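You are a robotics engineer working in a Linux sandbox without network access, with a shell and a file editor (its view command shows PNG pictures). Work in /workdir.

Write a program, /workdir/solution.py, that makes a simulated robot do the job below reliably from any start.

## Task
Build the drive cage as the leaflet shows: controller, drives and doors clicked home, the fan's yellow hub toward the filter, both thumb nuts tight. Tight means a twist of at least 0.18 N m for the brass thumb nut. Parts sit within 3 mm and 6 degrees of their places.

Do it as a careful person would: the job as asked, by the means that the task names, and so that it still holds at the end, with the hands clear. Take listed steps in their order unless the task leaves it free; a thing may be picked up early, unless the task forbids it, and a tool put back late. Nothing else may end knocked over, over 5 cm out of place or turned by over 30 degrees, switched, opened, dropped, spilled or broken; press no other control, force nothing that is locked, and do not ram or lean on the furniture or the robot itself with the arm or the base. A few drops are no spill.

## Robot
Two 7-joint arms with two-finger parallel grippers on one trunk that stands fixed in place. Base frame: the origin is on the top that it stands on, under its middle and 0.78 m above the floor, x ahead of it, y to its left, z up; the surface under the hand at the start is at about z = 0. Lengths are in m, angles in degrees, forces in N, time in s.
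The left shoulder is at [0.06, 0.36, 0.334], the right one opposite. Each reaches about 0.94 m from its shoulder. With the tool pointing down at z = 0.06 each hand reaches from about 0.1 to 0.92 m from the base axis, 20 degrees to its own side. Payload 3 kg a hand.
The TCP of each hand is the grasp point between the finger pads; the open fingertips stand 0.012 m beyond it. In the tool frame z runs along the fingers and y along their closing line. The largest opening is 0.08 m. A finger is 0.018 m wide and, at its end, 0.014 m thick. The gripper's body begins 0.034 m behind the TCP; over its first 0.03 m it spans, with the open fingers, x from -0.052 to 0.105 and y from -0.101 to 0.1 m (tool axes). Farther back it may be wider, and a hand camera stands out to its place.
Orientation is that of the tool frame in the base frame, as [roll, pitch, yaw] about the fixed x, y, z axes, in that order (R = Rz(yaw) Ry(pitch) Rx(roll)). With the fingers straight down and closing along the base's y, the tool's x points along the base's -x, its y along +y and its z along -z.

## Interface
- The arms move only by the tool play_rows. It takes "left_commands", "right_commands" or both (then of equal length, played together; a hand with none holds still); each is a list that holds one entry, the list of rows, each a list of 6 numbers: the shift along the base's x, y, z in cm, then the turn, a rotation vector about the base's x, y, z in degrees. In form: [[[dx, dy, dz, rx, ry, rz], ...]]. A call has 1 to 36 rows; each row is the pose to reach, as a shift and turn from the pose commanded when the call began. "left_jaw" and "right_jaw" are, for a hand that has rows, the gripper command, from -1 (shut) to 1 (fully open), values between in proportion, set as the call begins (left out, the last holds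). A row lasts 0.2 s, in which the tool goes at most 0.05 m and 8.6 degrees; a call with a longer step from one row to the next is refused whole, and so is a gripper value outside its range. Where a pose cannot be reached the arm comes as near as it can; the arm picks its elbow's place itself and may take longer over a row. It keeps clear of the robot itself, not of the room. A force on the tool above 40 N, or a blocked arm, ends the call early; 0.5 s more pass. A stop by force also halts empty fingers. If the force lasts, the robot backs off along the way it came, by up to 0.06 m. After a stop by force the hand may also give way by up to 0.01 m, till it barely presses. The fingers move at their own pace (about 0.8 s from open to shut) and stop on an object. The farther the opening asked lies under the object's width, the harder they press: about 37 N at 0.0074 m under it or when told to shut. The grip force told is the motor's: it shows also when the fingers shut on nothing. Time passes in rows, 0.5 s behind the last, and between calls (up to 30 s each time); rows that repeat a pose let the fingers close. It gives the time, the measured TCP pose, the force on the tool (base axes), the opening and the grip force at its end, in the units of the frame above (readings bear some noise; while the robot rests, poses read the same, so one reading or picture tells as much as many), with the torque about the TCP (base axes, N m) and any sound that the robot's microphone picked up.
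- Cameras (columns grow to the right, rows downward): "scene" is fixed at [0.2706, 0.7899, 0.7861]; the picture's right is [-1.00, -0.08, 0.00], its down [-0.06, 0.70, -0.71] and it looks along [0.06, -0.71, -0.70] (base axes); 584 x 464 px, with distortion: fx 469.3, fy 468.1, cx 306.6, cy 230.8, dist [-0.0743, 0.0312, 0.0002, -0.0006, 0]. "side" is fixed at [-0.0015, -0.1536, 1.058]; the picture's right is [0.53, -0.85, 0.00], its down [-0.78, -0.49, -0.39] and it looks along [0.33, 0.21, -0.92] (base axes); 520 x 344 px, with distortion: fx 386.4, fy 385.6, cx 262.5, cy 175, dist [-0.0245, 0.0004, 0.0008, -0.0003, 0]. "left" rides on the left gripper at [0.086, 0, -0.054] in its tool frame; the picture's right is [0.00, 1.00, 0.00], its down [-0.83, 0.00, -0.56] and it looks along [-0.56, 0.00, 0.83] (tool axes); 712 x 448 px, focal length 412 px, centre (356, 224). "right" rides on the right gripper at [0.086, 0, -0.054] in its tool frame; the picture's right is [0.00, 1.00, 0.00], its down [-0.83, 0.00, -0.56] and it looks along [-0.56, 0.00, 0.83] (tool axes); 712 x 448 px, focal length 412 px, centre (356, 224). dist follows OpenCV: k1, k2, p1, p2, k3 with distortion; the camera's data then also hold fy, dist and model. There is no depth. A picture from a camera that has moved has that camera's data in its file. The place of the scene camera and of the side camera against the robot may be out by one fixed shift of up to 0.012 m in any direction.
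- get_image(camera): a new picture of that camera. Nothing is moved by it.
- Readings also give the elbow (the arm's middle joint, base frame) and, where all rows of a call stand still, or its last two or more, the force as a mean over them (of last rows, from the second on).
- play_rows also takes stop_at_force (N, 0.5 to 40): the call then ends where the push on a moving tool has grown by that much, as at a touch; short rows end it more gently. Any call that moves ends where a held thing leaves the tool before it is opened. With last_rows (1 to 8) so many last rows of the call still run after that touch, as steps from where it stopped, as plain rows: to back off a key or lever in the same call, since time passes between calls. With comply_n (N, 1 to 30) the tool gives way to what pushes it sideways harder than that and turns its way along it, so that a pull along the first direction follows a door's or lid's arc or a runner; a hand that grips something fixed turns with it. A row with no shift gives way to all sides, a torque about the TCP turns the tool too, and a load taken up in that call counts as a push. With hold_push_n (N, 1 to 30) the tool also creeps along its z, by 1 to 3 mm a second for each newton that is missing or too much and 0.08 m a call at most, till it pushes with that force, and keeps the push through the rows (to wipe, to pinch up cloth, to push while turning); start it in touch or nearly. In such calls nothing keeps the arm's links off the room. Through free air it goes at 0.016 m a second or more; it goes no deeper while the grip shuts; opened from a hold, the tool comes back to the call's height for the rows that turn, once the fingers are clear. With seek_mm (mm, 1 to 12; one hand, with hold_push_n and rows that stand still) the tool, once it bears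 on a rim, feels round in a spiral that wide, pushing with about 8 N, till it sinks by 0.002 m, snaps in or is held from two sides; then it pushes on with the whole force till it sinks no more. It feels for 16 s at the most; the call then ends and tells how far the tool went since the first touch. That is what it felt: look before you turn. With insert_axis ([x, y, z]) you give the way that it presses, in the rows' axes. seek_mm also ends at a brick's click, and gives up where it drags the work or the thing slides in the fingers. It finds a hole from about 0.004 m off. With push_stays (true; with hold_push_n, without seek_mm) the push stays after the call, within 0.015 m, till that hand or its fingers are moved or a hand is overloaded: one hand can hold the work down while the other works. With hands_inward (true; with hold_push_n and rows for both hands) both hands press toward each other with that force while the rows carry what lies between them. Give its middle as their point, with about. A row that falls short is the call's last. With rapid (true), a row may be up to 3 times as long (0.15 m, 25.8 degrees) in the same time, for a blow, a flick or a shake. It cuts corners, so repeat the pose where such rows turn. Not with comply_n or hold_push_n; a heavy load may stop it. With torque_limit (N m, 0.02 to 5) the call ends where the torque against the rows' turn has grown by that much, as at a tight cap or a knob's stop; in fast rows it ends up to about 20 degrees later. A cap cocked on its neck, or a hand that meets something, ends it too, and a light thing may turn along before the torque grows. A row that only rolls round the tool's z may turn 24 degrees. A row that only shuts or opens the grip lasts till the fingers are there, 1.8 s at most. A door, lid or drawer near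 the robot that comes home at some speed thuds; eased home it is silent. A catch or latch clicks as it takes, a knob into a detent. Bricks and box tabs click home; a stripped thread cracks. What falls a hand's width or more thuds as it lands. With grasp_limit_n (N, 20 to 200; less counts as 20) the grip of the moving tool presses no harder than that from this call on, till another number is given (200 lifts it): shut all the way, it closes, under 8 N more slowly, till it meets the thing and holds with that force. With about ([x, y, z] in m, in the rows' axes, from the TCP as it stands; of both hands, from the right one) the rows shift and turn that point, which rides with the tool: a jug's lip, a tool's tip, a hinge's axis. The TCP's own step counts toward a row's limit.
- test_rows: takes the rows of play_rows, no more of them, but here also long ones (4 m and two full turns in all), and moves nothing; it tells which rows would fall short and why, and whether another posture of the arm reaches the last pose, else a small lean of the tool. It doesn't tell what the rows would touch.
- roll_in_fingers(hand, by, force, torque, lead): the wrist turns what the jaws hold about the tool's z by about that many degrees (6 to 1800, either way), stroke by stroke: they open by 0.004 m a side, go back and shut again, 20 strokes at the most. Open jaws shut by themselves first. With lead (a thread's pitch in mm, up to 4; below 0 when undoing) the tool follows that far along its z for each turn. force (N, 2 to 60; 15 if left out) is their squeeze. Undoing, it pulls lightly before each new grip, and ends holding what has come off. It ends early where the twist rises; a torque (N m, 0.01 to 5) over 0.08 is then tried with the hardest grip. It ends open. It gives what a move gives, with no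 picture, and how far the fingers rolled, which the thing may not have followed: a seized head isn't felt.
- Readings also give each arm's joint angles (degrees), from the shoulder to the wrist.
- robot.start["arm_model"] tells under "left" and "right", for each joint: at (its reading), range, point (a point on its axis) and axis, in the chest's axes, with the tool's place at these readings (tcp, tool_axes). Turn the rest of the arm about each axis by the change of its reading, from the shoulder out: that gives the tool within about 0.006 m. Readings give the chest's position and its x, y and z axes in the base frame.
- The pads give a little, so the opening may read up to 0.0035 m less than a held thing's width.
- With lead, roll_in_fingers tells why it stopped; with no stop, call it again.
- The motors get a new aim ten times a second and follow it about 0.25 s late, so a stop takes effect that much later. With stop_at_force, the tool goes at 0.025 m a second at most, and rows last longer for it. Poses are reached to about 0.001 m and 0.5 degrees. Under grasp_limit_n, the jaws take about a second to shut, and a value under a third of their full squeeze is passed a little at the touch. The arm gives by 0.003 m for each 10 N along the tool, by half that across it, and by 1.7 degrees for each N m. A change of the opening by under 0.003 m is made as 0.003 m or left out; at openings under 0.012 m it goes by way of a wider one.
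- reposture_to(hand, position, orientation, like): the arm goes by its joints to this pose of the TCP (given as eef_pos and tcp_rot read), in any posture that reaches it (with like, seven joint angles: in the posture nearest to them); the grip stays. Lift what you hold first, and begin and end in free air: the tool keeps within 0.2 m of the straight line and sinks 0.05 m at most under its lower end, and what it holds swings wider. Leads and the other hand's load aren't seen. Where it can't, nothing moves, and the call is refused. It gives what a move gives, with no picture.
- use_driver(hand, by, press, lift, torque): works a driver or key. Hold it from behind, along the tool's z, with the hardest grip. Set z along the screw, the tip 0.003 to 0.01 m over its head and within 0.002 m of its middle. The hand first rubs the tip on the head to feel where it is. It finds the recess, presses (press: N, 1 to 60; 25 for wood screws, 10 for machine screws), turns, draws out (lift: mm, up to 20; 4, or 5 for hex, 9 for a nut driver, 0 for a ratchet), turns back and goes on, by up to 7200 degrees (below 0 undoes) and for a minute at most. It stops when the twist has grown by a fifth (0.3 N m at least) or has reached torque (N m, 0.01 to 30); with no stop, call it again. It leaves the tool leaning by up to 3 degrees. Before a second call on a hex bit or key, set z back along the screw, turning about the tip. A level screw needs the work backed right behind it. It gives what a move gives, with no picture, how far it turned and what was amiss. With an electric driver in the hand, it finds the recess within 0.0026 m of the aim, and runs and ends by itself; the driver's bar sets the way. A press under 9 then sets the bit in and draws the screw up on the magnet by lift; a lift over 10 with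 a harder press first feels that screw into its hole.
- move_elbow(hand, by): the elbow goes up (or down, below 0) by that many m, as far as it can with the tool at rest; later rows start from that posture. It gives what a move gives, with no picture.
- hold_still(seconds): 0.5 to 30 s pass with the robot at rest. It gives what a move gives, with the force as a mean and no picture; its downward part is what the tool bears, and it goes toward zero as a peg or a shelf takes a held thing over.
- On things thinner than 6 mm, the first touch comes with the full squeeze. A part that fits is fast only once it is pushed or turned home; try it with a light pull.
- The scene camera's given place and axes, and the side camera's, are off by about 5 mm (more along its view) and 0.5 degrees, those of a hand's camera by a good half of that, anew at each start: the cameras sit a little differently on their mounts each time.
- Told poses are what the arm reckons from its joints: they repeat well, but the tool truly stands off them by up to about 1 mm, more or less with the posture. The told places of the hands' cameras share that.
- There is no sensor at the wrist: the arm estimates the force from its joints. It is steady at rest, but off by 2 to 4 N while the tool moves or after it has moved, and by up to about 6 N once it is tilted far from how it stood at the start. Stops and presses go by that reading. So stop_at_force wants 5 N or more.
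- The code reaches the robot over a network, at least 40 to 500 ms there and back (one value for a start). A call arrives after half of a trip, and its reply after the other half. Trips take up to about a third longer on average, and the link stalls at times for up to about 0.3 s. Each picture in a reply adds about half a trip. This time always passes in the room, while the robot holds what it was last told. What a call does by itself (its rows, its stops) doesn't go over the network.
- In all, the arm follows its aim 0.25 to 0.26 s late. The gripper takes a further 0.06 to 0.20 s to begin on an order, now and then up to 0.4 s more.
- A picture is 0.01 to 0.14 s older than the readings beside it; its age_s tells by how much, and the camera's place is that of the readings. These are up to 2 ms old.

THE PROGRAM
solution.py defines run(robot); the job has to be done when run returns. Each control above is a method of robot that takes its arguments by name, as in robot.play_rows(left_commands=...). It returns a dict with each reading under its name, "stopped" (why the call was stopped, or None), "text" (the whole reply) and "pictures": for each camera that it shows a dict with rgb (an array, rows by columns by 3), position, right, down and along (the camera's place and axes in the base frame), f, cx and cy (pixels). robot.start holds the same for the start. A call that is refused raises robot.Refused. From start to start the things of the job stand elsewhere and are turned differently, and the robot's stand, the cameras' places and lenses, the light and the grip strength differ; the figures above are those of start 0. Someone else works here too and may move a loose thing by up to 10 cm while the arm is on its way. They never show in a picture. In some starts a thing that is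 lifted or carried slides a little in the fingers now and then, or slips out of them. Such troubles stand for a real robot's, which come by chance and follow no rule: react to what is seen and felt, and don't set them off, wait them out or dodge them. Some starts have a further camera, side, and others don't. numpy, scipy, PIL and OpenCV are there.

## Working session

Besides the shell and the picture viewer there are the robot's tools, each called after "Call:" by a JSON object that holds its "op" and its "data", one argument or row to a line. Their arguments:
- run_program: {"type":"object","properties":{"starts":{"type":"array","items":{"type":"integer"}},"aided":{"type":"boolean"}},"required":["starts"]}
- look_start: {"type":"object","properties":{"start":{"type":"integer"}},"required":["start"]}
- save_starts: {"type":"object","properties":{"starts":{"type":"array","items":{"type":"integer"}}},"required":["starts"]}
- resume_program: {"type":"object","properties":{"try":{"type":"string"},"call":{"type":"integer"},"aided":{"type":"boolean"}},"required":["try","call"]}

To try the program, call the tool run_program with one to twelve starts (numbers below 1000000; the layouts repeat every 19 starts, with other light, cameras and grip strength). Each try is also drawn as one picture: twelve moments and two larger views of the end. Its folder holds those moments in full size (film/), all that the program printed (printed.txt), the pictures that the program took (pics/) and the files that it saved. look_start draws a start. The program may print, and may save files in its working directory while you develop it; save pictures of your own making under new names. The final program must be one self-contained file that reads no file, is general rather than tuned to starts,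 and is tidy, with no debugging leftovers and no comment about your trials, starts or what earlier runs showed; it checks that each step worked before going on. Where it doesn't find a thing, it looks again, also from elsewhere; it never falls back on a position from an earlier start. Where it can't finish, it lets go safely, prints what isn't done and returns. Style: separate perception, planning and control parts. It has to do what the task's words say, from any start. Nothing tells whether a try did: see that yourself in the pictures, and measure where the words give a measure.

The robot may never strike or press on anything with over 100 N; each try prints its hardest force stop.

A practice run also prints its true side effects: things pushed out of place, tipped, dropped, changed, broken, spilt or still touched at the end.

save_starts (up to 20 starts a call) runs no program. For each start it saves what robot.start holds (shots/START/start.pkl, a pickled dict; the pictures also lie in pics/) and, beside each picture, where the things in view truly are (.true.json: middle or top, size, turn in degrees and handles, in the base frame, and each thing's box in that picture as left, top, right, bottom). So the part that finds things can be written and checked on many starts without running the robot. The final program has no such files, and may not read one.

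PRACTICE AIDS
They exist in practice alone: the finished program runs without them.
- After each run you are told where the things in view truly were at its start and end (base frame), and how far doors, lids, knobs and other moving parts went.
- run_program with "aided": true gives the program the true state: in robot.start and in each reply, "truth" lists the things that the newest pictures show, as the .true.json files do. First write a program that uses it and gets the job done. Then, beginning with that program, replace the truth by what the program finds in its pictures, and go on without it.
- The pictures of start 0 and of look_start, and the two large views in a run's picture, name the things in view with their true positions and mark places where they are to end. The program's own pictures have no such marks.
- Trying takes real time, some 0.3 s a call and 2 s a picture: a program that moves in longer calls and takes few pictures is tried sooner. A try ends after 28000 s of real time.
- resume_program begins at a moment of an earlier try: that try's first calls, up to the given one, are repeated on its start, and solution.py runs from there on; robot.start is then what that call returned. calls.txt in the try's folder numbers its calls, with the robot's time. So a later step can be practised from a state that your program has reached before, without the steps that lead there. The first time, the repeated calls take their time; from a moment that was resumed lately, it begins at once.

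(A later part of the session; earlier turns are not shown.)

```bash
cd /workdir; cat src/g_clearance.py src/f_kinematics.py; cat src/e_scene.py
```

```text
PALM = Boxes.spanning((pm(22), pm(103), (-62, -34)), (pm(31), pm(103), (-100, -62)), (pm(30), pm(92), (-152, -100)),
                      ((-52, -20), pm(19), (-88, -46)), ((71, 113), pm(15), (-88, -45)), ((20, 75), pm(11), (-95, -56)),
                      (pm(45), pm(45), (-160, -98))).grown(3)


def finger_boxes(opening):
    face = opening / MM / 2
    return Boxes.spanning(*[(pm(width), (s * (face + inner), s * (face + outer)), span) for s in (-1, 1)
                            for width, inner, outer, span in ((9.2, 0, 14, (-6.5, 12.2)), (10, 2, 17, (-11, -6.5)),
                                                              (10.5, 2, 21.5, (-17, -11)), (10.5, 2, 26, (-36, -17)))])


def hand_boxes(opening):
    return PALM + finger_boxes(opening)


ROLLING = Boxes.spanning((pm(110), pm(110), (-100, -34)))  # the room that the hand sweeps as it rolls
PALM_SHAPE = Shape([Solid(corners / MM, "finger", plain=True) for corners in PALM.grown(-2).corners()])


class ArmBody:
    """The links of an arm as boxes, each with its margin."""

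    def __init__(self, linkage):
        self.linkage = linkage
        points, axes = linkage.points, linkage.axes
        upward = axes[2] * np.sign(axes[2] @ (points[3] - points[0]))
        forward = axes[4] * np.sign(axes[4] @ (points[4] - points[3]))
        inward = -axes[5] * np.sign(points[0, 1])  # the arms are mirror images, and each forearm bulges inward
        along = linkage.tool[:3, 2]
        knuckle = points[6] + along * ((points[4] - points[6]) @ along)

        def link(index, origin, y, z, rounding, *spans):
            pose = frame(origin, np.c_[np.cross(y, z), y, z])
            return index, Boxes.spanning(*spans, rounding=rounding).grown(8).at(pose)

        self.links = [
            link(0, points[0], axes[1], UP, 35, (pm(56), pm(130), pm(56)), (pm(56), pm(105), (-140, 0))),
            link(2, points[0], axes[3], upward, 45, (pm(56), pm(56), (100, 330))),
            link(2, points[3], axes[3], upward, 35, (pm(56), pm(112), pm(56))),
            link(4, points[4], axes[5], forward, 45, (pm(56), pm(56), (-410, -150))),
            link(4, points[4], inward, forward, 25, (pm(46), (-10, 130), (-220, 48))),
            link(5, points[4], axes[5], along, 15, (pm(46), pm(52), pm(48))),
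            link(5, knuckle, axes[5], along, 25, (pm(45), pm(45), (-84, 70)))]
        x, y = points[0, :2] / MM
        self.column = Boxes.spanning(((x - 130, x + 62), (y - 62, y + 62), (0, 160)),
                                     ((x - 60, x + 60), (y - 60, y + 60), (0, 395)), rounding=50).grown(3)
        self.base = self.column + Boxes.spanning(((x - 160, x + 75), (y - 97, y + 97), (-30, 65)), rounding=20).grown(3)

    def placed(self, q, which):
        turns, shifts = self.linkage.links(q)
        poses = np.tile(np.eye(4), turns.shape[:2] + (1, 1))
        poses[..., :3, :3], poses[..., :3, 3] = turns, shifts
        return [boxes.at(poses[:, index]) for index, boxes in self.links[which]]

    def boxes(self, q, which=slice(None)):
        return sum(self.placed(q, which), NO_BOXES)

    def gaps(self, paths, room, far):
        """For each posture of some paths, the gap between the links beyond the shoulder and the room."""
        return np.min([boxes.clearances(room, far) for boxes in self.placed(paths.reshape(-1, 7), slice(1, None))],
                      axis=0).reshape(paths.shape[:2])


# ======================================================================================
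# Planning
# ======================================================================================

DOWN = frame((0, 0, 0), np.diag([-1.0, 1.0, -1.0]))  # the tool pointing down, its camera toward the robot


class Linkage:
    """The kinematics of one arm. Joint angles are in degrees, and all methods take many postures at once."""

    def __init__(self, model, chest):
        self.zero, self.range = np.array(model["at"], float), np.array(model["range"], float)
        self.points = carry(chest, model["point"])
        self.axes = unit(model["axis"]) @ chest[:3, :3].T
        self.tool = chest @ frame(model["tcp"], Rotation.from_matrix(np.array(model["tool_axes"]).T).as_matrix())
        self.cross = np.cross(np.eye(3)[None], self.axes[:, None])
        self.shoulder = self.points[0]

    def links(self, q):
        """How each link has moved from where it is in the model: rotations and shifts."""
        angles = np.radians(np.atleast_2d(q) - self.zero)[..., None, None]
        turns = np.eye(3) + np.sin(angles) * self.cross + (1 - np.cos(angles)) * (self.cross @ self.cross)
        shifts = self.points - np.einsum("njab,jb->nja", turns, self.points)
        for j in range(1, 7):
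            shifts[:, j] = shifts[:, j - 1] + np.einsum("nab,nb->na", turns[:, j - 1], shifts[:, j])
            turns[:, j] = turns[:, j - 1] @ turns[:, j]
        return turns, shifts

    def state(self, q):
        """Tool poses, and the points and directions of the joints' axes."""
        turns, shifts = self.links(q)
        tools = np.tile(np.eye(4), (len(turns), 1, 1))
        tools[:, :3, :3] = turns[:, 6] @ self.tool[:3, :3]
        tools[:, :3, 3] = turns[:, 6] @ self.tool[:3, 3] + shifts[:, 6]
        points, axes = (np.einsum("njab,jb->nja", turns, vectors) for vectors in (self.points, self.axes))
        return tools, points + shifts, axes

    def follow(self, q, poses):
        """The paths that the arm takes along tool poses from each first posture, by least change. Those on which
        it falls short or comes near a limit are left out."""
        paths = np.atleast_2d(q)[:, None].astype(float)
        for goal in poses:
            q = paths[:, -1]
            for _ in range(5):
                tools, points, axes = self.state(q)
                turns = np.cross(tools[:, :3, :3], goal[:3, :3], axisa=1, axisb=0).sum(1) / 2
                errors = np.c_[goal[:3, 3] - tools[:, :3, 3], turns][..., None]
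                if np.abs(errors).max(initial=0) < 5e-4:
                    break
                rates = np.concatenate([np.cross(axes, tools[:, None, :3, 3] - points), axes], 2)
                damped = rates.transpose(0, 2, 1) @ rates + 1e-5 * np.eye(6)
                q = q + np.degrees(rates @ np.linalg.solve(damped, errors))[..., 0]
            good = (np.abs(errors).max((1, 2)) < 2e-3) & (self.leeway(q) > 3) & (np.abs(q - paths[:, -1]).max(1) < 35)
            paths = np.concatenate([paths, q[:, None]], 1)[good]
        return paths

    def postures(self, goal):
        """All postures for a tool pose, found for a row of angles of the last joint; the easiest first."""
        shoulder, elbow, wrist = self.points[0], self.points[3], self.points[4]
        last = np.radians(np.arange(self.range[6, 0] + 6, self.range[6, 1] - 5, 4.0) - self.zero[6])
        moved = goal @ inverse(self.tool)
        undo = self.spin(6, -last)
        sixth = moved[:3, :3] @ undo
        centre = carry(moved, self.points[6] + undo @ (wrist - self.points[6]))
        upper, fore = (v - self.axes[3] * (v @ self.axes[3]) for v in (shoulder - elbow, wrist - elbow))
        cosine = (upper @ upper + fore @ fore - np.sum((centre - shoulder) ** 2, 1)) / (
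            2 * np.linalg.norm(upper) * np.linalg.norm(fore))
        folded = self.angle_about(3, fore, upper)
        bend = folded - np.sign(folded) * np.arccos(np.clip(cosine, -1, 1))
        seen_from_wrist = np.einsum("nba,nb->na", sixth, shoulder - centre)
        seen_from_forearm = elbow - wrist + self.spin(3, -bend) @ (shoulder - elbow)
        found = []
        for wrist_side, shoulder_side in grid(pm(1), pm(1)):
            q5, q6, wrist_fits = self.two_turns(4, 5, seen_from_wrist, seen_from_forearm, wrist_side)
            third = sixth @ self.spin(5, -q6) @ self.spin(4, -q5) @ self.spin(3, -bend)
            q1, q2, _ = self.two_turns(0, 1, np.tile(self.axes[2], (len(last), 1)), third @ self.axes[2], shoulder_side)
            rest = self.spin(1, -q2) @ self.spin(0, -q1) @ third
            q3 = self.angle_about(2, self.axes[3], rest @ self.axes[3])
            q = self.zero + np.degrees(np.c_[q1, q2, q3, bend, q5, q6, last])
            q = wrapped(q - self.range.mean(1)) + self.range.mean(1)
            found.append(q[wrist_fits & (np.abs(cosine) < 1) & (self.leeway(q) > 4)])
        found = np.vstack(found)
        return found[np.argsort(self.strain(found))] if len(found) else found

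    def spin(self, joint, angles):
        angles, cross = angles[:, None, None], self.cross[joint]
        return np.eye(3) + np.sin(angles) * cross + (1 - np.cos(angles)) * (cross @ cross)

    def angle_about(self, joint, a, b):
        axis = self.axes[joint]
        return np.arctan2(np.cross(a, b) @ axis, np.sum(a * b, -1) - (a @ axis) * (b @ axis))

    def two_turns(self, outer, inner, a, b, side):
        """The angles of two joints at right angles that turn the vectors a into b."""
        u, v = self.axes[outer], self.axes[inner]
        rest = np.sum(a * a, 1) - (b @ u) ** 2 - (a @ v) ** 2
        between = np.outer(b @ u, u) + np.outer(a @ v, v) + side * np.outer(np.sqrt(np.abs(rest)), np.cross(u, v))
        return self.angle_about(outer, between, b), self.angle_about(inner, a, between), rest > 0

    def strain(self, q):
        """How awkward postures are: a swung-out elbow, a twisted wrist, joints near their limits."""
        axes = self.state(q)[2]
        near = np.maximum(0, 1 - np.minimum(q - self.range[:, 0], self.range[:, 1] - q) / [30, 30, 30, 12, 30, 25, 30])
        return 1.5 * np.abs(axes[:, 3, 2]) + np.abs(q[:, 2]) / 200 + np.abs(q[:, 4]) / 300 + 2 * np.sum(near ** 2, 1)

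    def leeway(self, q):
        """Degrees from the nearest joint limit."""
        return np.minimum(q - self.range[:, 0], self.range[:, 1] - q).min(-1)


# --- What is known of the table.

def hull_boxes(kind):
    """The room that a thing takes up."""
    if kind == "cage":
        walls = [wall for s in (-1, 1) for wall in ((pm(106), (30.8 * s, 40.2 * s), (0, RIM)),
                                                    ((93 * s, 106 * s), pm(40), (0, RIM)))]
        return Boxes.spanning((pm(106), pm(40.2), (0, 100)), (pm(124), pm(52), (0, 13)), *walls, *[
            span for x, y in STUDS for span in (((x - 6.5, x + 6.5), (y - 9, y + 9), (RIM, POST_TOP)),
                                                ((x - 3, x + 3), (y - 3, y + 3), (RIM, STUD_TOP)))])
    if kind == "drive":
        return Boxes.spanning((pm(3.5), pm(35), pm(50)))
    if kind == "leaflet":
        return (Boxes.spanning((pm(212), (-30, 4), (0, 303))).at(shift(y=-0.093) @ turn("x", -28.4) @ turn("z", 180))
                + Boxes.spanning((pm(212), (-40, 100), (0, 90)), (pm(212), (20, 100), (90, 200))))
    return Boxes.around(SHAPES[kind])


HULLS = {kind: hull_boxes(kind) for kind in SHAPES}
MAST = (Boxes.spanning((pm(52), pm(52), (-20, 52)), (pm(53), pm(38), (30, 90)), (pm(25), pm(25), (95, 900)),
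                       rounding=15)
        + Boxes.spanning(((-85, 77), pm(28), (78, 116)), rounding=8))
LEAST_MERIT = 0.16  # a match that is borne out by less than this is no find


class Thing:
    """Something on the table. `place` is set once it sits in the cage."""

    def __init__(self, kind, pose, merit=1.0):
        self.kind, self.shape, self.pose, self.merit, self.place = kind, SHAPES[kind], pose, merit, None
        self.facing_known = self.tight = self.hard_to_see = self.inspected = False
        self.tries, self.doubts = [], 0  # the grasps that failed on it, and the troubles since it was picked
        self.set_down, self.dead_ends = [], 0  # the poses in which it was laid down, and the times no route led to it
        self.misfits = []  # the arms and families of the grasps that had to lay it down

    def boxes(self):
        return HULLS[self.kind].at(self.pose)


def refine(kind, pose, sights, radii=(6, 3, 2)):
    """Fits the pose of something that rests on the table."""
    if kind not in PARTS:
        wider = () if kind == "cage" else (3 * radii[0], 2 * radii[0])
        return fit_pose(SHAPES[kind], pose, sights, (15, 15, 0.3, 0.1, 0.1, 5), radii=wider + radii)
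    lean = 2.5 if kind in ("door", "nut") else 1
    return fit_pose(SHAPES[kind], pose, sights, (6, 6, 3, lean, lean, 6), radii=radii)


def stances_near(kind, pose):
    """The poses close to a given one in which a part is exactly in a stance, on the table or on a rest."""
    for stance in STANCES[kind]:
        level = pose @ inverse(stance.pose)
        base = min(stance.bases, key=lambda height: abs(pose[2, 3] - stance.pose[2, 3] - height))
        if tilt_of(level) < (30 if kind == "door" else 15) and abs(pose[2, 3] - stance.pose[2, 3] - base) < 12 * MM:
            mark = carry(level, stance.mark) - carry(turn("z", heading(level)), stance.mark)
            yield stance.placed(*mark[:2], base, heading(level))


def stays(kind, pose):
    """Whether a part that is let go in a pose keeps it."""
    return any(gap_between(pose, exact)[1] < 3 for exact in stances_near(kind, pose))


def settle(kind, pose, sights, radii):
    """The best fit of a loose part near a pose. One that has it exactly in a stance is preferred."""
    def exact(near):
        starts = [*stances_near(kind, near), *(stances_near(kind, near @ turn("y", 180)) if kind == "nut" else ())]
        return max((fit_pose(SHAPES[kind], start, sights, (5, 5, 0.1, 0.2, 0.2, 5), radii) for start in starts),
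                   key=lambda fit: fit.support - 0.04 * (gap_between(near, fit.pose)[1] > 90), default=None)

    best, allowance = exact(pose), 0.1 if kind in ("door", "nut") else 0.2
    if best and best.support > 0.8:
        return best
    free = refine(kind, pose, sights, radii)
    best = max(filter(None, (best, exact(free.pose))), key=lambda fit: fit.support, default=None)
    return best if best and best.support > free.support - allowance else free


def table_extent(scans, middle, limits):
    """The x and y ranges of the table around a point of it: as far as the scans show its grey."""
    axes = [np.arange(low, high, 0.005) for low, high in limits]
    x, y = np.meshgrid(*axes, indexing="ij")
    grey, gold, known = np.zeros(x.shape), np.zeros(x.shape), np.zeros(x.shape, bool)
    for scan in scans:
        at, seen = scan.read(np.stack([x, y, np.zeros(x.shape)], -1))
        grey = np.maximum(grey, seen * scan.tint(at, TINTS.index("table")))
        gold, known = np.maximum(gold, seen * scan.tint(at, TINTS.index("gold"))), known | seen
    extent = []
    for axis, band in ((0, np.abs(y - middle[1]) < 0.4), (1, np.abs(x - middle[0]) < 0.25)):
        count = (known & band).sum(1 - axis)
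        fence = (axis == 1) & ((gold * band).sum(1 - axis) > 0.18 * count)
        off = (count > 20) & (((grey * band).sum(1 - axis) < 0.35 * count) | fence)
        edges, (low, high) = axes[axis][off], limits[axis]
        extent.append((edges[edges < middle[axis] - 0.2].max(initial=low) + 0.025,
                       edges[edges > middle[axis] + 0.2].min(initial=high) - 0.025))
    return extent


def clutter(scans, extent, known):
    """Points of the table that no scan shows bare, and that the room of the known things doesn't account for."""
    x, y = np.meshgrid(*[np.arange(low, high, 0.005) for low, high in extent], indexing="ij")
    points, bare = np.stack([x, y, np.zeros(x.shape)], -1), np.zeros(x.shape)
    for scan in scans:
        at, seen = scan.read(points)
        bare = np.maximum(bare, seen * scan.tint(at, TINTS.index("table")))
    points = points[::3, ::3][ndimage.binary_opening(bare < 0.3, np.ones((3, 3)))[::3, ::3]]
    return points[Boxes.dots(points).clearances(known) > 0.02]


def sights_of(point, scans):
    """The sights of the few nearest scans that show a point."""
    showing = [scan.sight for scan in scans if scan.sight.picture.shows(
        scan.sight.picture.project(carry(scan.to_camera, point)), -20)]
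    return sorted(showing, key=lambda sight: np.linalg.norm(sight.camera[:3, 3] - point))[:6] or [scans[0].sight]


def find(kind, scans, region, occupied, count=1):
    """The best matches for a kind of thing in a region, each as (merit, pose). None lies in `occupied` room."""
    base, shape, candidates = 0.0 if kind in ("cage", "leaflet") else 0.008, SHAPES[kind], []
    more = {"fan": 20, "filter": 8}.get(kind, 3)  # these have no telling colour
    for index, stance in enumerate(STANCES[kind]):
        usual = index == 0 or kind == "door"
        candidates += [(score * (1.0 if usual else 0.85), pose)
                       for score, pose in stance.search(scans, region, base, occupied, count + (more if usual else 1))
                       if HULLS[kind].at(pose).clearance(occupied) > -5 * MM]
    fitted, found = [], []
    for score, pose in sorted(candidates, key=lambda c: -c[0])[:4 + more + 5 * count]:
        sights = sights_of(carry(pose, shape.centre), scans)
        fit = refine(kind, pose, sights)
        if 0.3 < fit.support < 0.7 and shape.radius < 0.1:
            fit = max([fit] + [refine(kind, swivelled(pose, yaw), sights) for yaw in (-8, 8)], key=lambda f: f.support)
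        fitted.append((score * fit.support * fit.count / (fit.count + 0.12 * len(shape.points)), fit.pose))
    for merit, pose in sorted(fitted, key=lambda c: -c[0]):
        if len(found) < count and merit > LEAST_MERIT and HULLS[kind].at(pose).clearance(occupied) > -3 * MM:
            found.append((merit, pose))
            occupied = occupied + HULLS[kind].grown(6 if kind == "drive" else 0).at(pose)
    return found


def rivals_of(thing):
    """The poses in which a plate has much the same outline and look, but is the wrong way round."""
    lying, middle = int(tilt_of(thing.pose) > 45), shift(x=thing.shape.solids[0].centre[0])
    axes = {"controller": "z" + "xy" * lying, "drive": "y" * lying, "fan": "z"}.get(thing.kind, "")
    return [thing.pose @ middle @ turn(axis, 180) @ inverse(middle) for axis in axes]


def colour_evidence(shape, pose, rival, sights):
    """How many pixels speak for a pose by their hue, and how many for its rival."""
    def chroma(rgb):
        level = rgb.mean(1, keepdims=True)
        return (rgb - level) / (level + 8)

    votes = []
    for sight in sights:
        picture = sight.picture
        corners = picture.project(carry(inverse(sight.camera) @ pose, shape.corners))
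        low, high = (np.clip(c, 0, picture.size).astype(int) for c in (corners.min(0), corners.max(0)))
        pixels = np.stack(np.meshgrid(np.arange(low[0], high[0], 2), np.arange(low[1], high[1], 2)), -1).reshape(-1, 2)
        (_, body, _, ours), (_, rival_body, _, theirs) = (sight.render([(shape, p)] + sight.others, pixels)
                                                          for p in (pose, rival))
        rgb = picture.rgb[pixels[:, 1], pixels[:, 0]]
        ours, theirs, seen = chroma(ours), chroma(theirs), chroma(rgb)
        glare = (rgb.mean(1) > 120) & (np.linalg.norm(seen, axis=1) < 0.4)
        telling = (body == 0) & (rival_body == 0) & (np.linalg.norm(ours - theirs, axis=1) > 0.4) & ~glare
        votes += list(np.sum((seen - 0.4 * (ours + theirs)) * (ours - theirs), 1)[telling] > 0)
    return sum(votes), len(votes) - sum(votes)


class Scene:
    """The things on the table, as far as they have been seen."""

    def __init__(self):
        self.forget()

    def forget(self):
        self.things, self.lost = [], []
        self.dragged_from, self.dragged_by = [], []  # the middles of parts that were dragged, and the touches on them
        self.extent = ((-0.05, 0.85), (-0.72, 0.75))
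        self.surveyed, self.clutter = False, np.zeros((0, 3))

    def of_kind(self, kind):
        return [thing for thing in self.things if thing.kind == kind]

    @property
    def cage(self):
        return self.of_kind("cage")[0]

    def parts(self):
        return [thing for thing in self.things if thing.kind in PARTS]

    def next_to(self, things):
        """The other loose parts that lie close to some things."""
        room = sum((thing.boxes() for thing in things), NO_BOXES)
        return [t for t in self.parts() if t not in things and t.place is None and not t.boxes().clears(room, 0.04)]

    def occupant(self, place):
        return next((thing for thing in self.things if thing.place is place), None)

    def lose(self, thing):
        self.things.remove(thing)
        self.lost.append(thing)

    def landing(self, thing):
        """Where a thing would be if it came straight down: on the cage, or just over the table."""
        on_cage = not Boxes.dots(np.r_[thing.pose[:2, 3], 0.05][None]).clears(self.cage.boxes())
        return shift(z=min(0.0, (RIM if on_cage else 12) * MM - thing.boxes().bottom())) @ thing.pose

    def solid_room(self, without=()):
        """The room that no other part can be in."""
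        solid = [thing for thing in self.things if thing not in without and not thing.kind.endswith("rest")]
        return sum((thing.boxes() for thing in solid), MAST.grown(-10))

    def boxes(self, without=()):
        """All that an arm must keep clear of. What lies beyond the table's edges is unknown, and so is the
        table itself before it has been surveyed."""
        (_, far), (right, left) = np.array(self.extent) / MM
        right = min(right - 150, -560) if self.surveyed else -560
        room = Boxes.spanning((pm(2000), pm(2000), (-200, -0.6 if self.surveyed else 170)),
                              (pm(2000), (right - 500, right), pm(2000)), (pm(2000), (left + 150, 2000), (0, 200)),
                              ((far + 60, 2000), pm(2000), (0, 500)), ((-2000, -300), pm(2000), pm(2000)))
        if not self.of_kind("leaflet"):
            room = room + Boxes.spanning(((520, 1000), pm(2000), (0, 270)))
        return sum((thing.boxes() for thing in self.things if thing not in without), room + MAST)
```

```bash
cd /workdir; pkill -f sim.py; ls shots | tr '\n' ' '; cat > solution.py <<'EOF'
import pickle
def run(robot):
    pickle.dump(dict(robot.start), open('state.pkl', 'wb'))
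    out = [robot.get_image(camera=c) for c in ('scene', 'left', 'right')]
    pickle.dump(out, open('images.pkl', 'wb'))
    print(robot.start['text'][:1500])
EOF
```

```text
0 1 10 11 12 13 14 15 16 17 18 2 3 4 5 6 7 8 9 
```

Call:
{"op": "save_starts", "data": {
  "starts": [80]
}}

```text
shots/80: start.pkl, pics/000_scene.true.json, pics/000_right.true.json, pics/000_left.true.json, pics/000_side.true.json
```

Call:
{"op": "resume_program", "data": {
  "try": "056_start80",
  "call": 586,
  "aided": true
}}

```text
start 80: the program ran to its end; ended at 1170 s after 3 calls; force stops 1, the hardest at 40 N; side effects: cage nut0 is still touched; picture: runs/058_start80/film.png
truly, at the start (base frame, m): cage fan middle [0.28, -0.354, 0.043], turned -89.0 degrees; dust filter middle [0.337, 0.36, 0.072], turned -54.0 degrees; lock bar middle [0.432, -0.286, 0.019], turned -102.0 degrees; slim drive middle [0.429, 0.234, 0.058], turned -54.0 degrees; slim drive middle [0.412, 0.259, 0.058], turned -54.0 degrees; slim drive middle [0.394, 0.283, 0.058], turned -54.0 degrees; slim drive middle [0.376, 0.307, 0.058], turned -54.0 degrees; bay door middle [0.157, -0.14, 0.011], turned -51.0 degrees; bay door middle [0.163, 0.016, 0.011], turned 57.0 degrees; bay door middle [0.428, -0.037, 0.011], turned 109.0 degrees; bay door middle [0.408, -0.11, 0.011], turned -75.0 degrees; brass thumb nut middle [0.369, -0.32, 0.015], turned -160.0 degrees; brass thumb nut middle [0.198, -0.067, 0.007], turned 72.0 degrees; controller board middle [0.359, 0.331, 0.063], turned -54.0 degrees; drive cage leaflet middle [0.604, -0.077, 0.133], turned -93.0 degrees; lock bar rest middle [0.413, -0.282, 0.008], turned -102.0 degrees
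truly, at the end (base frame, m): cage fan middle [0.29, -0.022, 0.097], turned -90.0 degrees; dust filter middle [0.29, -0.05, 0.084], turned -90.0 degrees; lock bar middle [0.312, 0.03, 0.139], turned -90.0 degrees; slim drive middle [0.29, 0.056, 0.07], turned -90.0 degrees; slim drive middle [0.29, 0.08, 0.07], turned -90.0 degrees; slim drive middle [0.29, 0.032, 0.07], turned -90.0 degrees; slim drive middle [0.29, 0.008, 0.07], turned -90.0 degrees; bay door middle [0.29, 0.032, 0.136], turned -90.0 degrees; bay door middle [0.29, 0.008, 0.136], turned -90.0 degrees; bay door middle [0.29, 0.056, 0.136], turned -90.0 degrees; bay door middle [0.29, 0.08, 0.136], turned -90.0 degrees; brass thumb nut middle [0.369, -0.32, 0.039], turned -165.0 degrees; brass thumb nut middle [0.198, -0.067, 0.007], turned 72.0 degrees; controller board middle [0.29, 0.103, 0.075], turned -90.0 degrees; lock bar rest middle [0.413, -0.282, 0.008], turned -102.0 degrees; bay door rest middle [0.279, -0.276, 0.01], turned -89.0 degrees
t: 1168.5
left_eef_pos: [0.3119, 0.1997, 0.3253]
left_tcp_rot: [180.0, 20.9, 89.8]
left_force: [0.2, 0.2, -0.1]
left_torque: [-0.06, -0.11, -0.12]
left_finger_gap: 0.0
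left_grasp_force: 26.9
left_joint angles: [21.7, -53.6, 0.7, 166.8, 22.9, 60.7, -78.3]
left_elbow: [-0.1311, 0.4349, 0.588]
right_eef_pos: [0.3692, -0.3203, 0.0471]
right_tcp_rot: [-179.9, 0.1, -142.8]
right_force: [2.1, -1.2, -2.3]
right_torque: [0.1, 0.09, 0.12]
right_finger_gap: 0.0234
right_grasp_force: 36.1
right_joint angles: [51.7, 12.0, -30.0, 165.3, 54.3, 7.2, -69.1]
right_elbow: [0.176, -0.2788, 0.628]
right joints allow a turn about the tool's z of: [200.0, -230.0]
chest position: [-0.0001, 0.0, 0.334]
chest axes: [[1.0, 0.0, 0.0], [0.0, 1.0, 0.0], [0.0, 0.0, 1.0]]
stops so far: 1, the hardest at 40 N
```

```bash
cd /workdir; cp dev/solution_final_055.py solution.py; ls runs | tail -3
```

```text
056_start90
056_start91
058_start80
```

```bash
cd /workdir; cat dev/lib.py; cat dev/sim.py; cat dev/par.sh
```

```text
import glob, pickle, json, sys, os, time, tempfile
for _f in sorted(glob.glob('/workdir/src/*.py')): exec(compile(open(_f).read(), _f, 'exec'), globals())
_cwd=os.getcwd(); os.chdir(tempfile.mkdtemp()); exec(compile(open('/workdir/dev/debug.py').read(),'debug','exec'),globals()); os.chdir(_cwd)
DEV['log']=sys.stdout
def log_before(): pass
class Still:
    class Refused(Exception): pass
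    def __init__(s,start): s.start=start
def folder(run): return sorted(glob.glob('/workdir/runs/%s*'%run))[0]
_R={}
def records(run):
    if run not in _R: _R[run]=dev_records(folder(run))
    return _R[run]
def job_at(run,t=None,n=None):
    """the Job as it was at robot time t, or when picture n was taken"""
    R=records(run); j=Job(Still(pickle.load(open(folder(run)+'/start.pkl','rb')))); DEV['job']=j
    s=[r for r in R if r[0]=='picture' and r[1]==n][0][-1] if n else min([r[1] for r in R if r[0]=='state'][::-1],key=lambda s:abs(s['t']-t))
    dev_restore(j,s,True); return j
def picture(run,n,greys=None):
    R=records(run); _,_,d,hand,tool,gap,robot,truth,s=[r for r in R if r[0]=='picture' and r[1]==n][0]
    o=s['arms'][1-HANDS.index(hand)]; d=dict(d,rgb=cv2.imdecode(d['png'],1))
    p=Picture(d,hand,tool,gap,[(fingers_shape(gap),tool),(fingers_shape(o['gap']),o['tool']),(PALM_SHAPE,o['tool'])],robot); p.truth=truth; p.n=n
    if greys is None: greys=[r for r in R if r[0]=='picture'][-1][-1]['greys']
    if greys: p.balance(greys[hand])
    return p
def upright(im): return cv2.rotate(im,cv2.ROTATE_180)
def to8(rgb,gamma=1.4): return np.ascontiguousarray((255*np.clip(rgb/255,0,1)**(1/gamma)).astype(np.uint8)[...,::-1])
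def plain(p,s=.7):
    im=cv2.resize(upright(to8(p.rgb)),None,fx=s,fy=s,interpolation=cv2.INTER_AREA); cv2.putText(im,'%d %s'%(p.n,p.hand),(4,14),0,.45,(0,255,255)); return im
def show(outlines,poses,s=2,crop=True,pad=20):
    o=outlines[0]; im=cv2.resize(to8(o.sight.picture.rgb,1.5),None,fx=s,fy=s,interpolation=cv2.INTER_CUBIC); al=[]
    for o,T in zip(outlines,poses):
        px=o.pixels(T); m=o.matched(T); al.append(px)
        for u,g in zip((px+.5)*s-.5,m): cv2.circle(im,tuple(np.round(u*8).astype(int)),8,(0,255,255) if g else (255,0,255),-1,cv2.LINE_AA,3)
    al=np.vstack(al)
    if crop and len(al):
        lo=np.maximum((al.min(0)-pad)*s,0).astype(int); hi=((al.max(0)+pad)*s).astype(int); im=im[lo[1]:hi[1],lo[0]:hi[0]]
    return upright(im)
def crop(p,sight,point,half=60,s=3):
    u=p.project(carry(inverse(sight.camera),point)); x,y=np.clip(u,half,p.size-half).astype(int)
    im=upright(cv2.resize(to8(p.rgb[y-half:y+half,x-half:x+half],1.5),None,fx=s,fy=s,interpolation=cv2.INTER_CUBIC)); cv2.putText(im,'%d %s'%(p.n,p.hand),(4,14),0,.45,(0,255,255)); return im
def sheet(ims,out='/workdir/v/a.png',width=1500):
    rows=[];cur=[];w=0
    for i in ims:
        if w+i.shape[1]>width and cur: rows.append(cur);cur=[];w=0
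        cur.append(i[:,:width]);w+=i.shape[1]
    rows.append(cur); R=[]; width=max(sum(i.shape[1] for i in r) for r in rows)
    for r in rows:
        H=max(i.shape[0] for i in r); x=np.hstack([cv2.copyMakeBorder(i,0,H-i.shape[0],0,0,0) for i in r]); R.append(cv2.copyMakeBorder(x,0,0,0,width-x.shape[1],0))
    if os.path.exists(out): os.remove(out)
    cv2.imwrite(out,np.vstack(R))
def draw_boxes(im,B,proj,col=(0,255,255)):
    sg=np.array(list(itertools.product((-1,1),repeat=3)))
    for c,A,h in zip(B.centres,B.axes,B.halves):
        X=c+(sg*h)@A.T
        for i in range(8):
            for j in range(i):
                if np.abs(sg[i]-sg[j]).sum()==2:
                    u,ok=proj(X[i]+np.linspace(0,1,8)[:,None]*(X[j]-X[i])); u=u[ok]
                    if len(u)>1: cv2.polylines(im,[np.round(u).astype(np.int32)],False,col,1,cv2.LINE_AA)
def ortho_sheet(sc,things,res=.0025):
    x,y=np.meshgrid(np.arange(.9,-.08,-res),np.arange(.8,-.7,-res),indexing='ij'); X=np.stack([x,y,0*x],-1); im=np.zeros(x.shape+(3,),np.uint8); best=np.full(x.shape,9.)
    for s in sc:
        p=s.sight.picture; l=carry(s.to_camera,X); px=p.project(l); at,seen=s.read(X); ok=p.shows(px)&(s.reach[at]>0); d=np.linalg.norm(X[...,:2]-s.sight.camera[:2,3],axis=-1); m=ok&(d<best); best[m]=d[m]
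        im[m]=np.clip(p.rgb[at][m]*1.3,0,255)[:,::-1]
    for t in things:
        c=carry(t.pose,t.shape.corners); u=np.c_[(.8-c[:,1])/res,(.9-c[:,0])/res].astype(np.int32); cv2.polylines(im,[cv2.convexHull(u)],True,(255,0,255),1); cv2.putText(im,'%s%.2f'%(t.kind[:2],t.merit),tuple(int(w) for w in u.min(0)),0,.38,(0,255,255))
    return im

def match_truth(things,truth):
    out=[]; seen=[]
    for t in truth:
        if t['name'] in TRUE_NAMES.values() and not any(o['name']==t['name'] and np.allclose(o['centre'],t['centre'],atol=.003) for o in seen): seen.append(t)
    left=list(seen)
    for th in things:
        if th.kind not in TRUE_NAMES: continue
        c=[t for t in left if t['name']==TRUE_NAMES[th.kind] and np.linalg.norm(th.pose[:3,3]-t['centre'])<.008]
        if c: left.remove(c[0]); out.append('%s%.2f'%(th.kind[:2],th.merit))
        else: out.append('FALSE-%s%.2f(%d,%d,%d|%d)'%(th.kind,th.merit,*(th.pose[:3,3]*1e3),tilt_of(th.pose)))
    return ' '.join(out+['MISS-%s(%d,%d,%d|%d)'%(t['name'].split()[-1],*(np.array(t['centre'])*1e3),t['tilt']) for t in left])
def survey_state(run):
    """job after calibration, with the survey's pictures"""
    R=records(run); P=[r for r in R if r[0]=='picture']
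    lines=open(folder(run)+'/log.txt').read().split('mount left')[0]; n=lines.count('    pic ')
    j=job_at(run,n=n); ps=[picture(run,i+1,j.vision.greys) for i in range(n)]
    for a in j.arms:
        own=[p for p in ps[:8] if p.hand==a.hand][:4]
        j.vision.told[a.hand]=a.mount; f=j.vision.fingers[a.hand]=copy.copy(own[0]); f.rgb=np.mean([p.rgb for p in own],axis=0)
    k=lines.split('extent')[0].count('    pic ')
    j.vision.calibrate(ps[k:]); _R.clear()
    return j,ps
"""offline kinematic harness: sim.py LAYOUT[:SEED] ... ; env SLIP, MOVE, FROM, V"""
exec(open('/workdir/dev/lib.py').read())
import types
PATIENCE=float(os.environ.get('PAT',PATIENCE)); SLIP=float(os.environ.get('SLIP',0)); MOVE=float(os.environ.get('MOVE',0))
class Body:
    def __init__(s,kind,pose): s.kind,s.pose,s.place,s.rise,s.shape,s.tight=kind,pose.copy(),None,0,SHAPES[kind],False
    def boxes(s): return HULLS[s.kind].at(s.pose)
class Fake:
    class Refused(Exception): pass
    def __init__(s,start,state,seed):
        s.start=start; s.t=state['t']; s.rng=np.random.default_rng(seed); s.arms={h:Arm(h,start) for h in HANDS}; s.notes=[]
        for a,d in zip(s.arms.values(),state['arms']): a.q,a.gap=np.array(d['q']),d['gap']; a.aim=a.tool=d['tool']; s.step(a,a.tool) if setattr(a,'load',None) is None else 0; a.fall=None
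        s.bodies=[Body(k,p) for k,p,*_ in state['things']]; s.cage=s.bodies[0]; s.extent=state['extent']; s.calls=0; s.drops=0; s.picks=0
        cy=s.cage.pose[1,3]; s.table=((-.05,.80),(cy-.605,cy+.48))
    def note(s,*a): s.notes.append(' '.join(map(fmt,a))); log('  ##',*a)
    def reply(s,stopped=None,text='',heard=None):
        r=dict(stopped=stopped,text=text+'t: ',t=s.t); s.calls+=1
        if heard: r['heard']=heard
        for h,a in s.arms.items():
            r.update({h+'_joint angles':a.q,h+'_finger_gap':a.gap,h+'_force':np.zeros(3),h+'_eef_pos':a.tool[:3,3],h+'_tcp_rot':Rotation.from_matrix(a.tool[:3,:3]).as_euler('xyz',degrees=True)})
        return r
    def setq(s,a,q):
        a.q=q; a.tool=a.linkage.state(q)[0][0]
        if a.load: a.load.pose=a.tool@inverse(a.hold)
    def check(s,a,what):
        o=[x for x in s.arms.values() if x is not a][0]
        hand=(PALM.grown(-3)+finger_boxes(a.gap)).at(a.tool); links=a.body.boxes(a.q,slice(1,None)).grown(-8); load=a.load.boxes() if a.load else NO_BOXES
        things=[(b.kind,b.boxes()) for b in s.bodies if b is not a.load]+[('mast',MAST),('bases',a.body.base+o.body.base),('other',o.body.boxes(o.q).grown(-8)+(PALM+finger_boxes(o.gap)).at(o.tool)),
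            ('table',Boxes.spanning((pm(2000),pm(2000),(-200,-1)))),('wall',Boxes.spanning((pm(2000),(s.table[1][0]/MM-600,s.table[1][0]/MM-150),pm(2000))))]
        allb=sum((b for _,b in things),NO_BOXES)
        for name,mine in (('hand',hand),('links',links),('load',load)):
            if mine.clearance(allb)<-1.2*MM:
                for k,b in things:
                    c=mine.clearance(b)
                    if c<-1.2*MM and not(name=='load' and (k=='cage' and a.load.pose[2,3]>.06 and tilt_of(a.load.pose)<5 or k.endswith('rest') and tilt_of(a.load.pose)<5)) and (name,k) not in s.seen and not(name=='hand' and a.gap<.001 and k in PRESS_POINTS and what=='rows'):
                        s.seen.add((name,k)); s.note('COLLISION',what,a.hand,name,k,c/MM,a.tool)
    def land(s,b,spread,tumble):
        R=b.pose[:3,:3]; st=[x for x in STANCES[b.kind] if x.steady]
        if tumble: st=[x for x in st if x.tilt>0 or b.kind in('bar','nut')]; stance=st[s.rng.integers(len(st))]; yaw=s.rng.uniform(0,360)
        else: stance=max(STANCES[b.kind],key=lambda x:(b.pose@inverse(x.pose))[2,2]); yaw=heading(b.pose@inverse(stance.pose))
        if b.kind=='nut' and not tumble and 73<tilt_of(b.pose)<111:
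            b.pose=shift(*b.pose[:2,3],.0128)@turn('z',np.degrees(np.arctan2(b.pose[1,2],b.pose[0,2])))@turn('y',90); return
        room=sum((o.boxes() for o in s.bodies if o is not b),MAST+s.arms['left'].body.base+s.arms['right'].body.base)
        for k in range(400):
            xy=b.pose[:2,3]+s.rng.normal(size=2)*(spread+k*.0005); p=stance.placed(*xy,0,yaw)
            if HULLS[b.kind].at(p).clearance(room)>0 and all(lo+.03<v<hi-.03 for v,(lo,hi) in zip(xy,s.table)): break
        b.pose=p
    def let_go(s,a,fell=False):
        b,a.load,a.fall=a.load,None,None
        for pl in s.job.places:
            for sym in pl.symmetries:
                d=inverse(s.cage.pose@pl.pose@sym)@b.pose
                if pl.kind==b.kind and np.linalg.norm(d[:2,3])<.003 and gap_between(d,np.eye(4))[1]<5 and d[2,3]<pl.entry+.01*fell:
                    b.place=pl; b.rise=.0062 if b.kind=='nut' else .0011*pl.clicks; b.pose=shift(z=b.rise)@s.cage.pose@pl.pose@sym; return
        low=carry(b.pose,b.shape.corners)[:,2].min()
        if low>.03 and not fell: s.note('LETGO HIGH',b.kind,b.pose)
        s.land(b,.02 if low>.03 else 0,low>.03)
        if fell: s.drops+=1; log('  ## fell',b.kind,b.pose)
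    def jaw(s,a,v):
        want=(v+1)*.04
        if a.load and want>a.gap+MM: s.let_go(a)
        if a.load: return
        for b in s.bodies:
            if b.kind=='nut' and b.place and want<.02 and np.linalg.norm(b.pose[:3,3]-a.tool[:3,3])<.015 and abs(a.gap-NUT_OPENING)<.001: a.gap=.0245; return
            if b.kind in TRUE_NAMES and want<a.gap and np.linalg.norm(b.pose[:3,3]-a.tool[:3,3])<.13:
                if want==0 and _near_is(b,a): b.pose=swivelled(b.pose,W.skew,a.tool[:3,3])
                l=carry(inverse(a.tool)@b.pose,skin_of(b.kind)); l=l[(np.abs(l[:,0])<.009)&(l[:,2]>-.0065)&(l[:,2]<.0122)&(np.abs(l[:,1])<a.gap/2+.002)]
                if len(l)>3 and np.ptp(l[:,1])>want:
                    b.pose=shift(*(a.tool[:3,1]*-(l[:,1].max()+l[:,1].min())/2))@b.pose
                    a.gap=np.ptp(l[:,1])-.0008; a.load=b; b.place=None; a.hold=inverse(b.pose)@a.tool; s.picks+=1
                    a.fall=s.rng.integers(2,7) if s.rng.random()<SLIP else None; a.slide=s.rng.random()<SLIP; return
        a.gap=want
    def meddle(s,a):
        if a.load and a.load.pose[2,3]>.16 and a.slide:
            a.slide=False; a.hold=a.hold@turn('y',s.rng.uniform(-6,6))@shift(s.rng.uniform(-.002,.002),0,-s.rng.uniform(0,.004)); s.setq(a,a.q); log('  ## slid')
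        if a.load and a.fall is not None:
            a.fall-=1
            if a.fall<=0 and a.load.pose[2,3]>.05: s.let_go(a,True); a.gap=0.; return True
        if s.rng.random()<MOVE:
            c=[b for b in s.bodies if b.kind in('door','nut') and b.place is None and all(b is not x.load and np.linalg.norm(x.tool[:3,3]-b.pose[:3,3])>.15 for x in s.arms.values())]
            if c: b=c[s.rng.integers(len(c))]; s.land(b,.05,False); log('  ## moved',b.kind,b.pose)
    def step(s,a,goal):
        q=a.q; L=a.linkage
        for _ in range(8):
            (tool,),(points,),(axes,)=L.state(q); e=np.r_[goal[:3,3]-tool[:3,3],cv2.Rodrigues(goal[:3,:3]@tool[:3,:3].T)[0].ravel()]
            if np.linalg.norm(e)<2e-5: break
            J=np.c_[np.cross(axes,tool[:3,3]-points),axes].T; q=np.clip(q+np.clip(np.degrees(J.T@np.linalg.solve(J@J.T+1e-5*np.eye(6),e)),-12,12),L.range[:,0],L.range[:,1])
        s.setq(a,q)
    def play_rows(s,stop_at_force=None,**k):
        h=[h for h in HANDS if h+'_commands' in k][0]; a=s.arms[h]; rows=k[h+'_commands'][0]; A=a.aim; s.seen=set(); s.t+=.5+.2*len(rows)
        if 'torque_limit' in k:
            b=min([b for b in s.bodies if b.kind=='nut'],key=lambda b:np.linalg.norm(b.pose[:3,3]-a.tool[:3,3])); return s.reply('the torque grew' if b.tight else None)
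        if h+'_jaw' in k: s.jaw(a,k[h+'_jaw'])
        for r in rows:
            P=frame(A[:3,3]+np.array(r[:3])/100,cv2.Rodrigues(np.radians(r[3:]))[0]@A[:3,:3])
            col=[x for x in s.arms.values() if x is not a][0].body.column; c=PALM.at(P).clearance(col,.03)
            if P[2,3]<.15 and c<.024 and c<PALM.at(a.tool).clearance(col,.03)-1e-4 and np.linalg.norm((P-a.tool)[:3,3])>.002: s.note('COLUMN',h,P); a.aim=a.tool; return s.reply(text='out of reach')
            s.step(a,P); a.aim=P
            stop="the force on the tool changed by as much as was asked; the commanded pose now lies on the row's line"
            if stop_at_force and a.gap<.001 and not a.load:
                for b in s.bodies:
                    if b.place and b.kind!='nut':
                        top=carry(b.pose,np.array(PRESS_POINTS[b.kind])*MM)
                        if np.linalg.norm(top[:2]-a.tool[:2,3])<.004 and a.tool[2,3]-FINGERTIP<top[2]:
                            snap=b.rise>0 and stop_at_force>15
                            if snap: b.pose=shift(z=-b.rise)@b.pose; b.rise=0
                            return s.reply(stop,heard='snap' if snap else None)
            if stop_at_force and a.load and carry(a.load.pose,a.load.shape.corners)[:,2].min()<-MM and r[2]<0: return s.reply(stop)
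            s.check(a,'rows')
        if gap_between(a.aim,a.tool)[0]>.003: s.note('SHORT',h,a.aim,a.q); return s.reply(text='out of reach')
        if s.meddle(a): a.aim=a.tool; return s.reply('the held thing left the tool')
        return s.reply()
    def reposture_to(s,hand,position,orientation,like):
        a=s.arms[hand]; o=[x for x in s.arms.values() if x is not a][0]; q0=a.q; q1=np.array(like); s.seen=set()
        path=q0+np.linspace(0,1,2+int(np.abs(q1-q0).max()/4))[:,None]*(q1-q0)
        if (a.body.boxes(path,slice(1,None))+PALM.at(a.linkage.state(path)[0])).clearance(o.body.boxes(o.q)+PALM.at(o.tool))<0: s.note('refused',hand); raise s.Refused()
        for q in path: s.setq(a,q); s.check(a,'swing')
        a.aim=frame(position,Rotation.from_euler('xyz',orientation,degrees=True).as_matrix()); s.step(a,a.aim); s.t+=.75+np.abs(q1-q0).max()/38
        s.meddle(a); return s.reply()
    def roll_in_fingers(s,hand,by,**k):
        a=s.arms[hand]; s.t+=by/15
        if a.load: s.let_go(a)
        b=min([b for b in s.bodies if b.kind=='nut'],key=lambda b:np.linalg.norm(b.pose[:3,3]-a.tool[:3,3]))
        d=min(b.rise,min(by,940)/360*MM); b.rise-=d; b.pose=shift(z=-d)@b.pose; s.step(a,shift(z=-d)@a.aim); a.aim=a.tool; a.gap=.032; b.tight=b.rise<1e-6
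        return s.reply(text='the twist at the wrist rose to the torque asked for' if b.tight else '')
    def hold_still(s,seconds): return s.reply()
    def visible(s,b,p):
        a=s.arms[p.hand]; cam=p.tool@a.mount; c=carry(b.pose,b.shape.centre); l=carry(inverse(cam),c)
        if l[2]<.02 or abs(l[0]/l[2])>.8 or abs(l[1]/l[2])>.5: return False
        for aim in [c]+list(carry(b.pose,b.shape.corners[::3]))[:6]:
            d=np.linalg.norm(aim-cam[:3,3]); pts=cam[:3,3]+np.linspace(.1,1-.012/d,40)[:,None]*(aim-cam[:3,3])
            room=sum((o.boxes() for o in s.bodies if o is not b and not o.kind.endswith('rest')),p.around)
            if Boxes.dots(pts).clearance(room)>0: return True
        return False
W=None
def _near_is(b,a): return W.target is not None and np.allclose(W.target.pose,b.pose,atol=1e-4)
_again=Planner.grasp_again
def _grasp_again(self,arm,thing,*a):
    W.target=Thing(thing.kind,thing.pose.copy()); g=_again(self,arm,thing,*a); W.skew=g.skew if g else 0; return g
Planner.grasp_again=_grasp_again
def _snap(self,arm):
    o=self.planner.partner(arm); W.t+=.3; W.pics+=1
    return types.SimpleNamespace(hand=arm.hand,tool=arm.tool,gap=arm.gap,around=MAST+arm.body.base+o.body.base+o.boxes(),balance=lambda g:None)
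Motion.snap=_snap
def _near(thing,within): 
    c=[b for b in W.bodies if b.kind==thing.kind and np.linalg.norm(b.pose[:3,3]-thing.pose[:3,3])<within]
    return min(c,key=lambda b:np.linalg.norm(b.pose[:3,3]-thing.pose[:3,3])) if c else None
def _track(self,thing,pictures):
    b=_near(thing,.014)
    if not b or not any(W.visible(b,p) for p in pictures) or b.kind!='nut' and gap_between(b.pose,thing.pose)[1]>20: return False
    thing.pose=b.pose.copy(); return True
def _discover(self,scans,kind,count,region=None):
    out=[]
    for b in W.bodies:
        if len(out)<count and b.kind==kind and b.place is None and not any(t.kind==kind and np.linalg.norm(t.pose[:3,3]-b.pose[:3,3])<.01 for t in self.scene.things) and any(W.visible(b,p) for p in scans):
            out.append(Thing(kind,b.pose.copy())); self.scene.things.append(out[-1])
    return out
def _rise(self,thing,pictures):
    b=[b for b in W.bodies if b.place is thing.place]
    return b[0].rise if b and any(W.visible(b[0],p) for p in pictures) else None
def _held(thing,tool,sights,anew):
    b=[a.load for a in W.arms.values() if a.load]
    return types.SimpleNamespace(pose=b[0].pose.copy() if b else thing.pose,support=.9*len(b),count=99)
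Vision.track,Vision.discover,Vision.rise_in_place,Vision.held_pose=_track,_discover,_rise,staticmethod(_held)
Vision.scans=lambda s,p,without=():p; Vision.sight=Vision.anchored=lambda s,p,without=():p; Vision.faces_right_way=lambda s,t,p:True
if os.path.exists('/workdir/dev/sim_more.py'): exec(open('/workdir/dev/sim_more.py').read())
def log_reply(c,r): DEV['t']=r['t']
def simulate(k,seed=0,prepare=None):
    global W
    start,state=pickle.load(open('/workdir/dev/states/%d.pkl'%k,'rb'))
    if seed:
        r=np.random.default_rng(seed*977+k); state['things']=[(t[0],shift(*r.normal(size=2)*.0006)@swivelled(t[1],r.normal()*(1.2 if t[0] in('door','nut') else .2)),*t[2:]) if t[0] in('door','nut','cage','fan') else t for t in state['things']]
    W=Fake(start,state,seed*100+k); W.pics=0; W.target=None; j=W.job=Job(W); dev_restore(j,state,True); j.done=0
    for a in j.arms: a.read(W.reply()); a.aim=a.tool
    DEV.update(job=j,t=W.t,t0=time.time(),log=open('/tmp/sim_%d_%d.log'%(k,seed),'w'))
    for pl in j.places[:int(os.environ.get('FROM',0))]:
        t=[t for t in j.scene.things if t.kind==pl.kind and t.place is None][0]; b=_near(t,.001); t.pose=j.scene.cage.pose@pl.pose; b.pose=t.pose.copy(); t.place=b.place=pl; j.done+=1
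    if prepare: prepare(j)
    t0=time.process_time(); out='OK'; troubles=[]
    global print
    print=lambda *a,**k:(troubles.append(' '.join(map(str,a))) if 'file' not in k else __builtins__.print(*a,**k))
    try: j.build()
    except Trouble as t: out='FAILED at %d: %s'%(j.done,t)
    except Exception: out=traceback.format_exc()[-700:]
    else: j.finish()
    del print
    if out=='OK' and not all(b.place and b.rise<1e-6 for b in W.bodies if b.kind in TRUE_NAMES): out='WRONG'
    import collections
    print('%d:%d'%(k,seed),out,'| cpu %.0f robot %.0f calls %d pics %d picks %d drops %d'%(time.process_time()-t0,W.t,W.calls,W.pics,W.picks,W.drops),dict(collections.Counter(troubles)),flush=True)
    for n in W.notes[:int(os.environ.get('V',4))]: print('     ',n[:170])
    return j
if __name__=='__main__' and sys.argv[0].endswith('sim.py'):
    for a in sys.argv[1:]: simulate(*map(int,a.split(':')))
#!/bin/bash
# par.sh case...: the harness on two cores
export OMP_NUM_THREADS=1
printf '%s\n' "$@" | xargs -P 2 -n 1 timeout ${TO:-500} python3 /workdir/dev/sim.py
```

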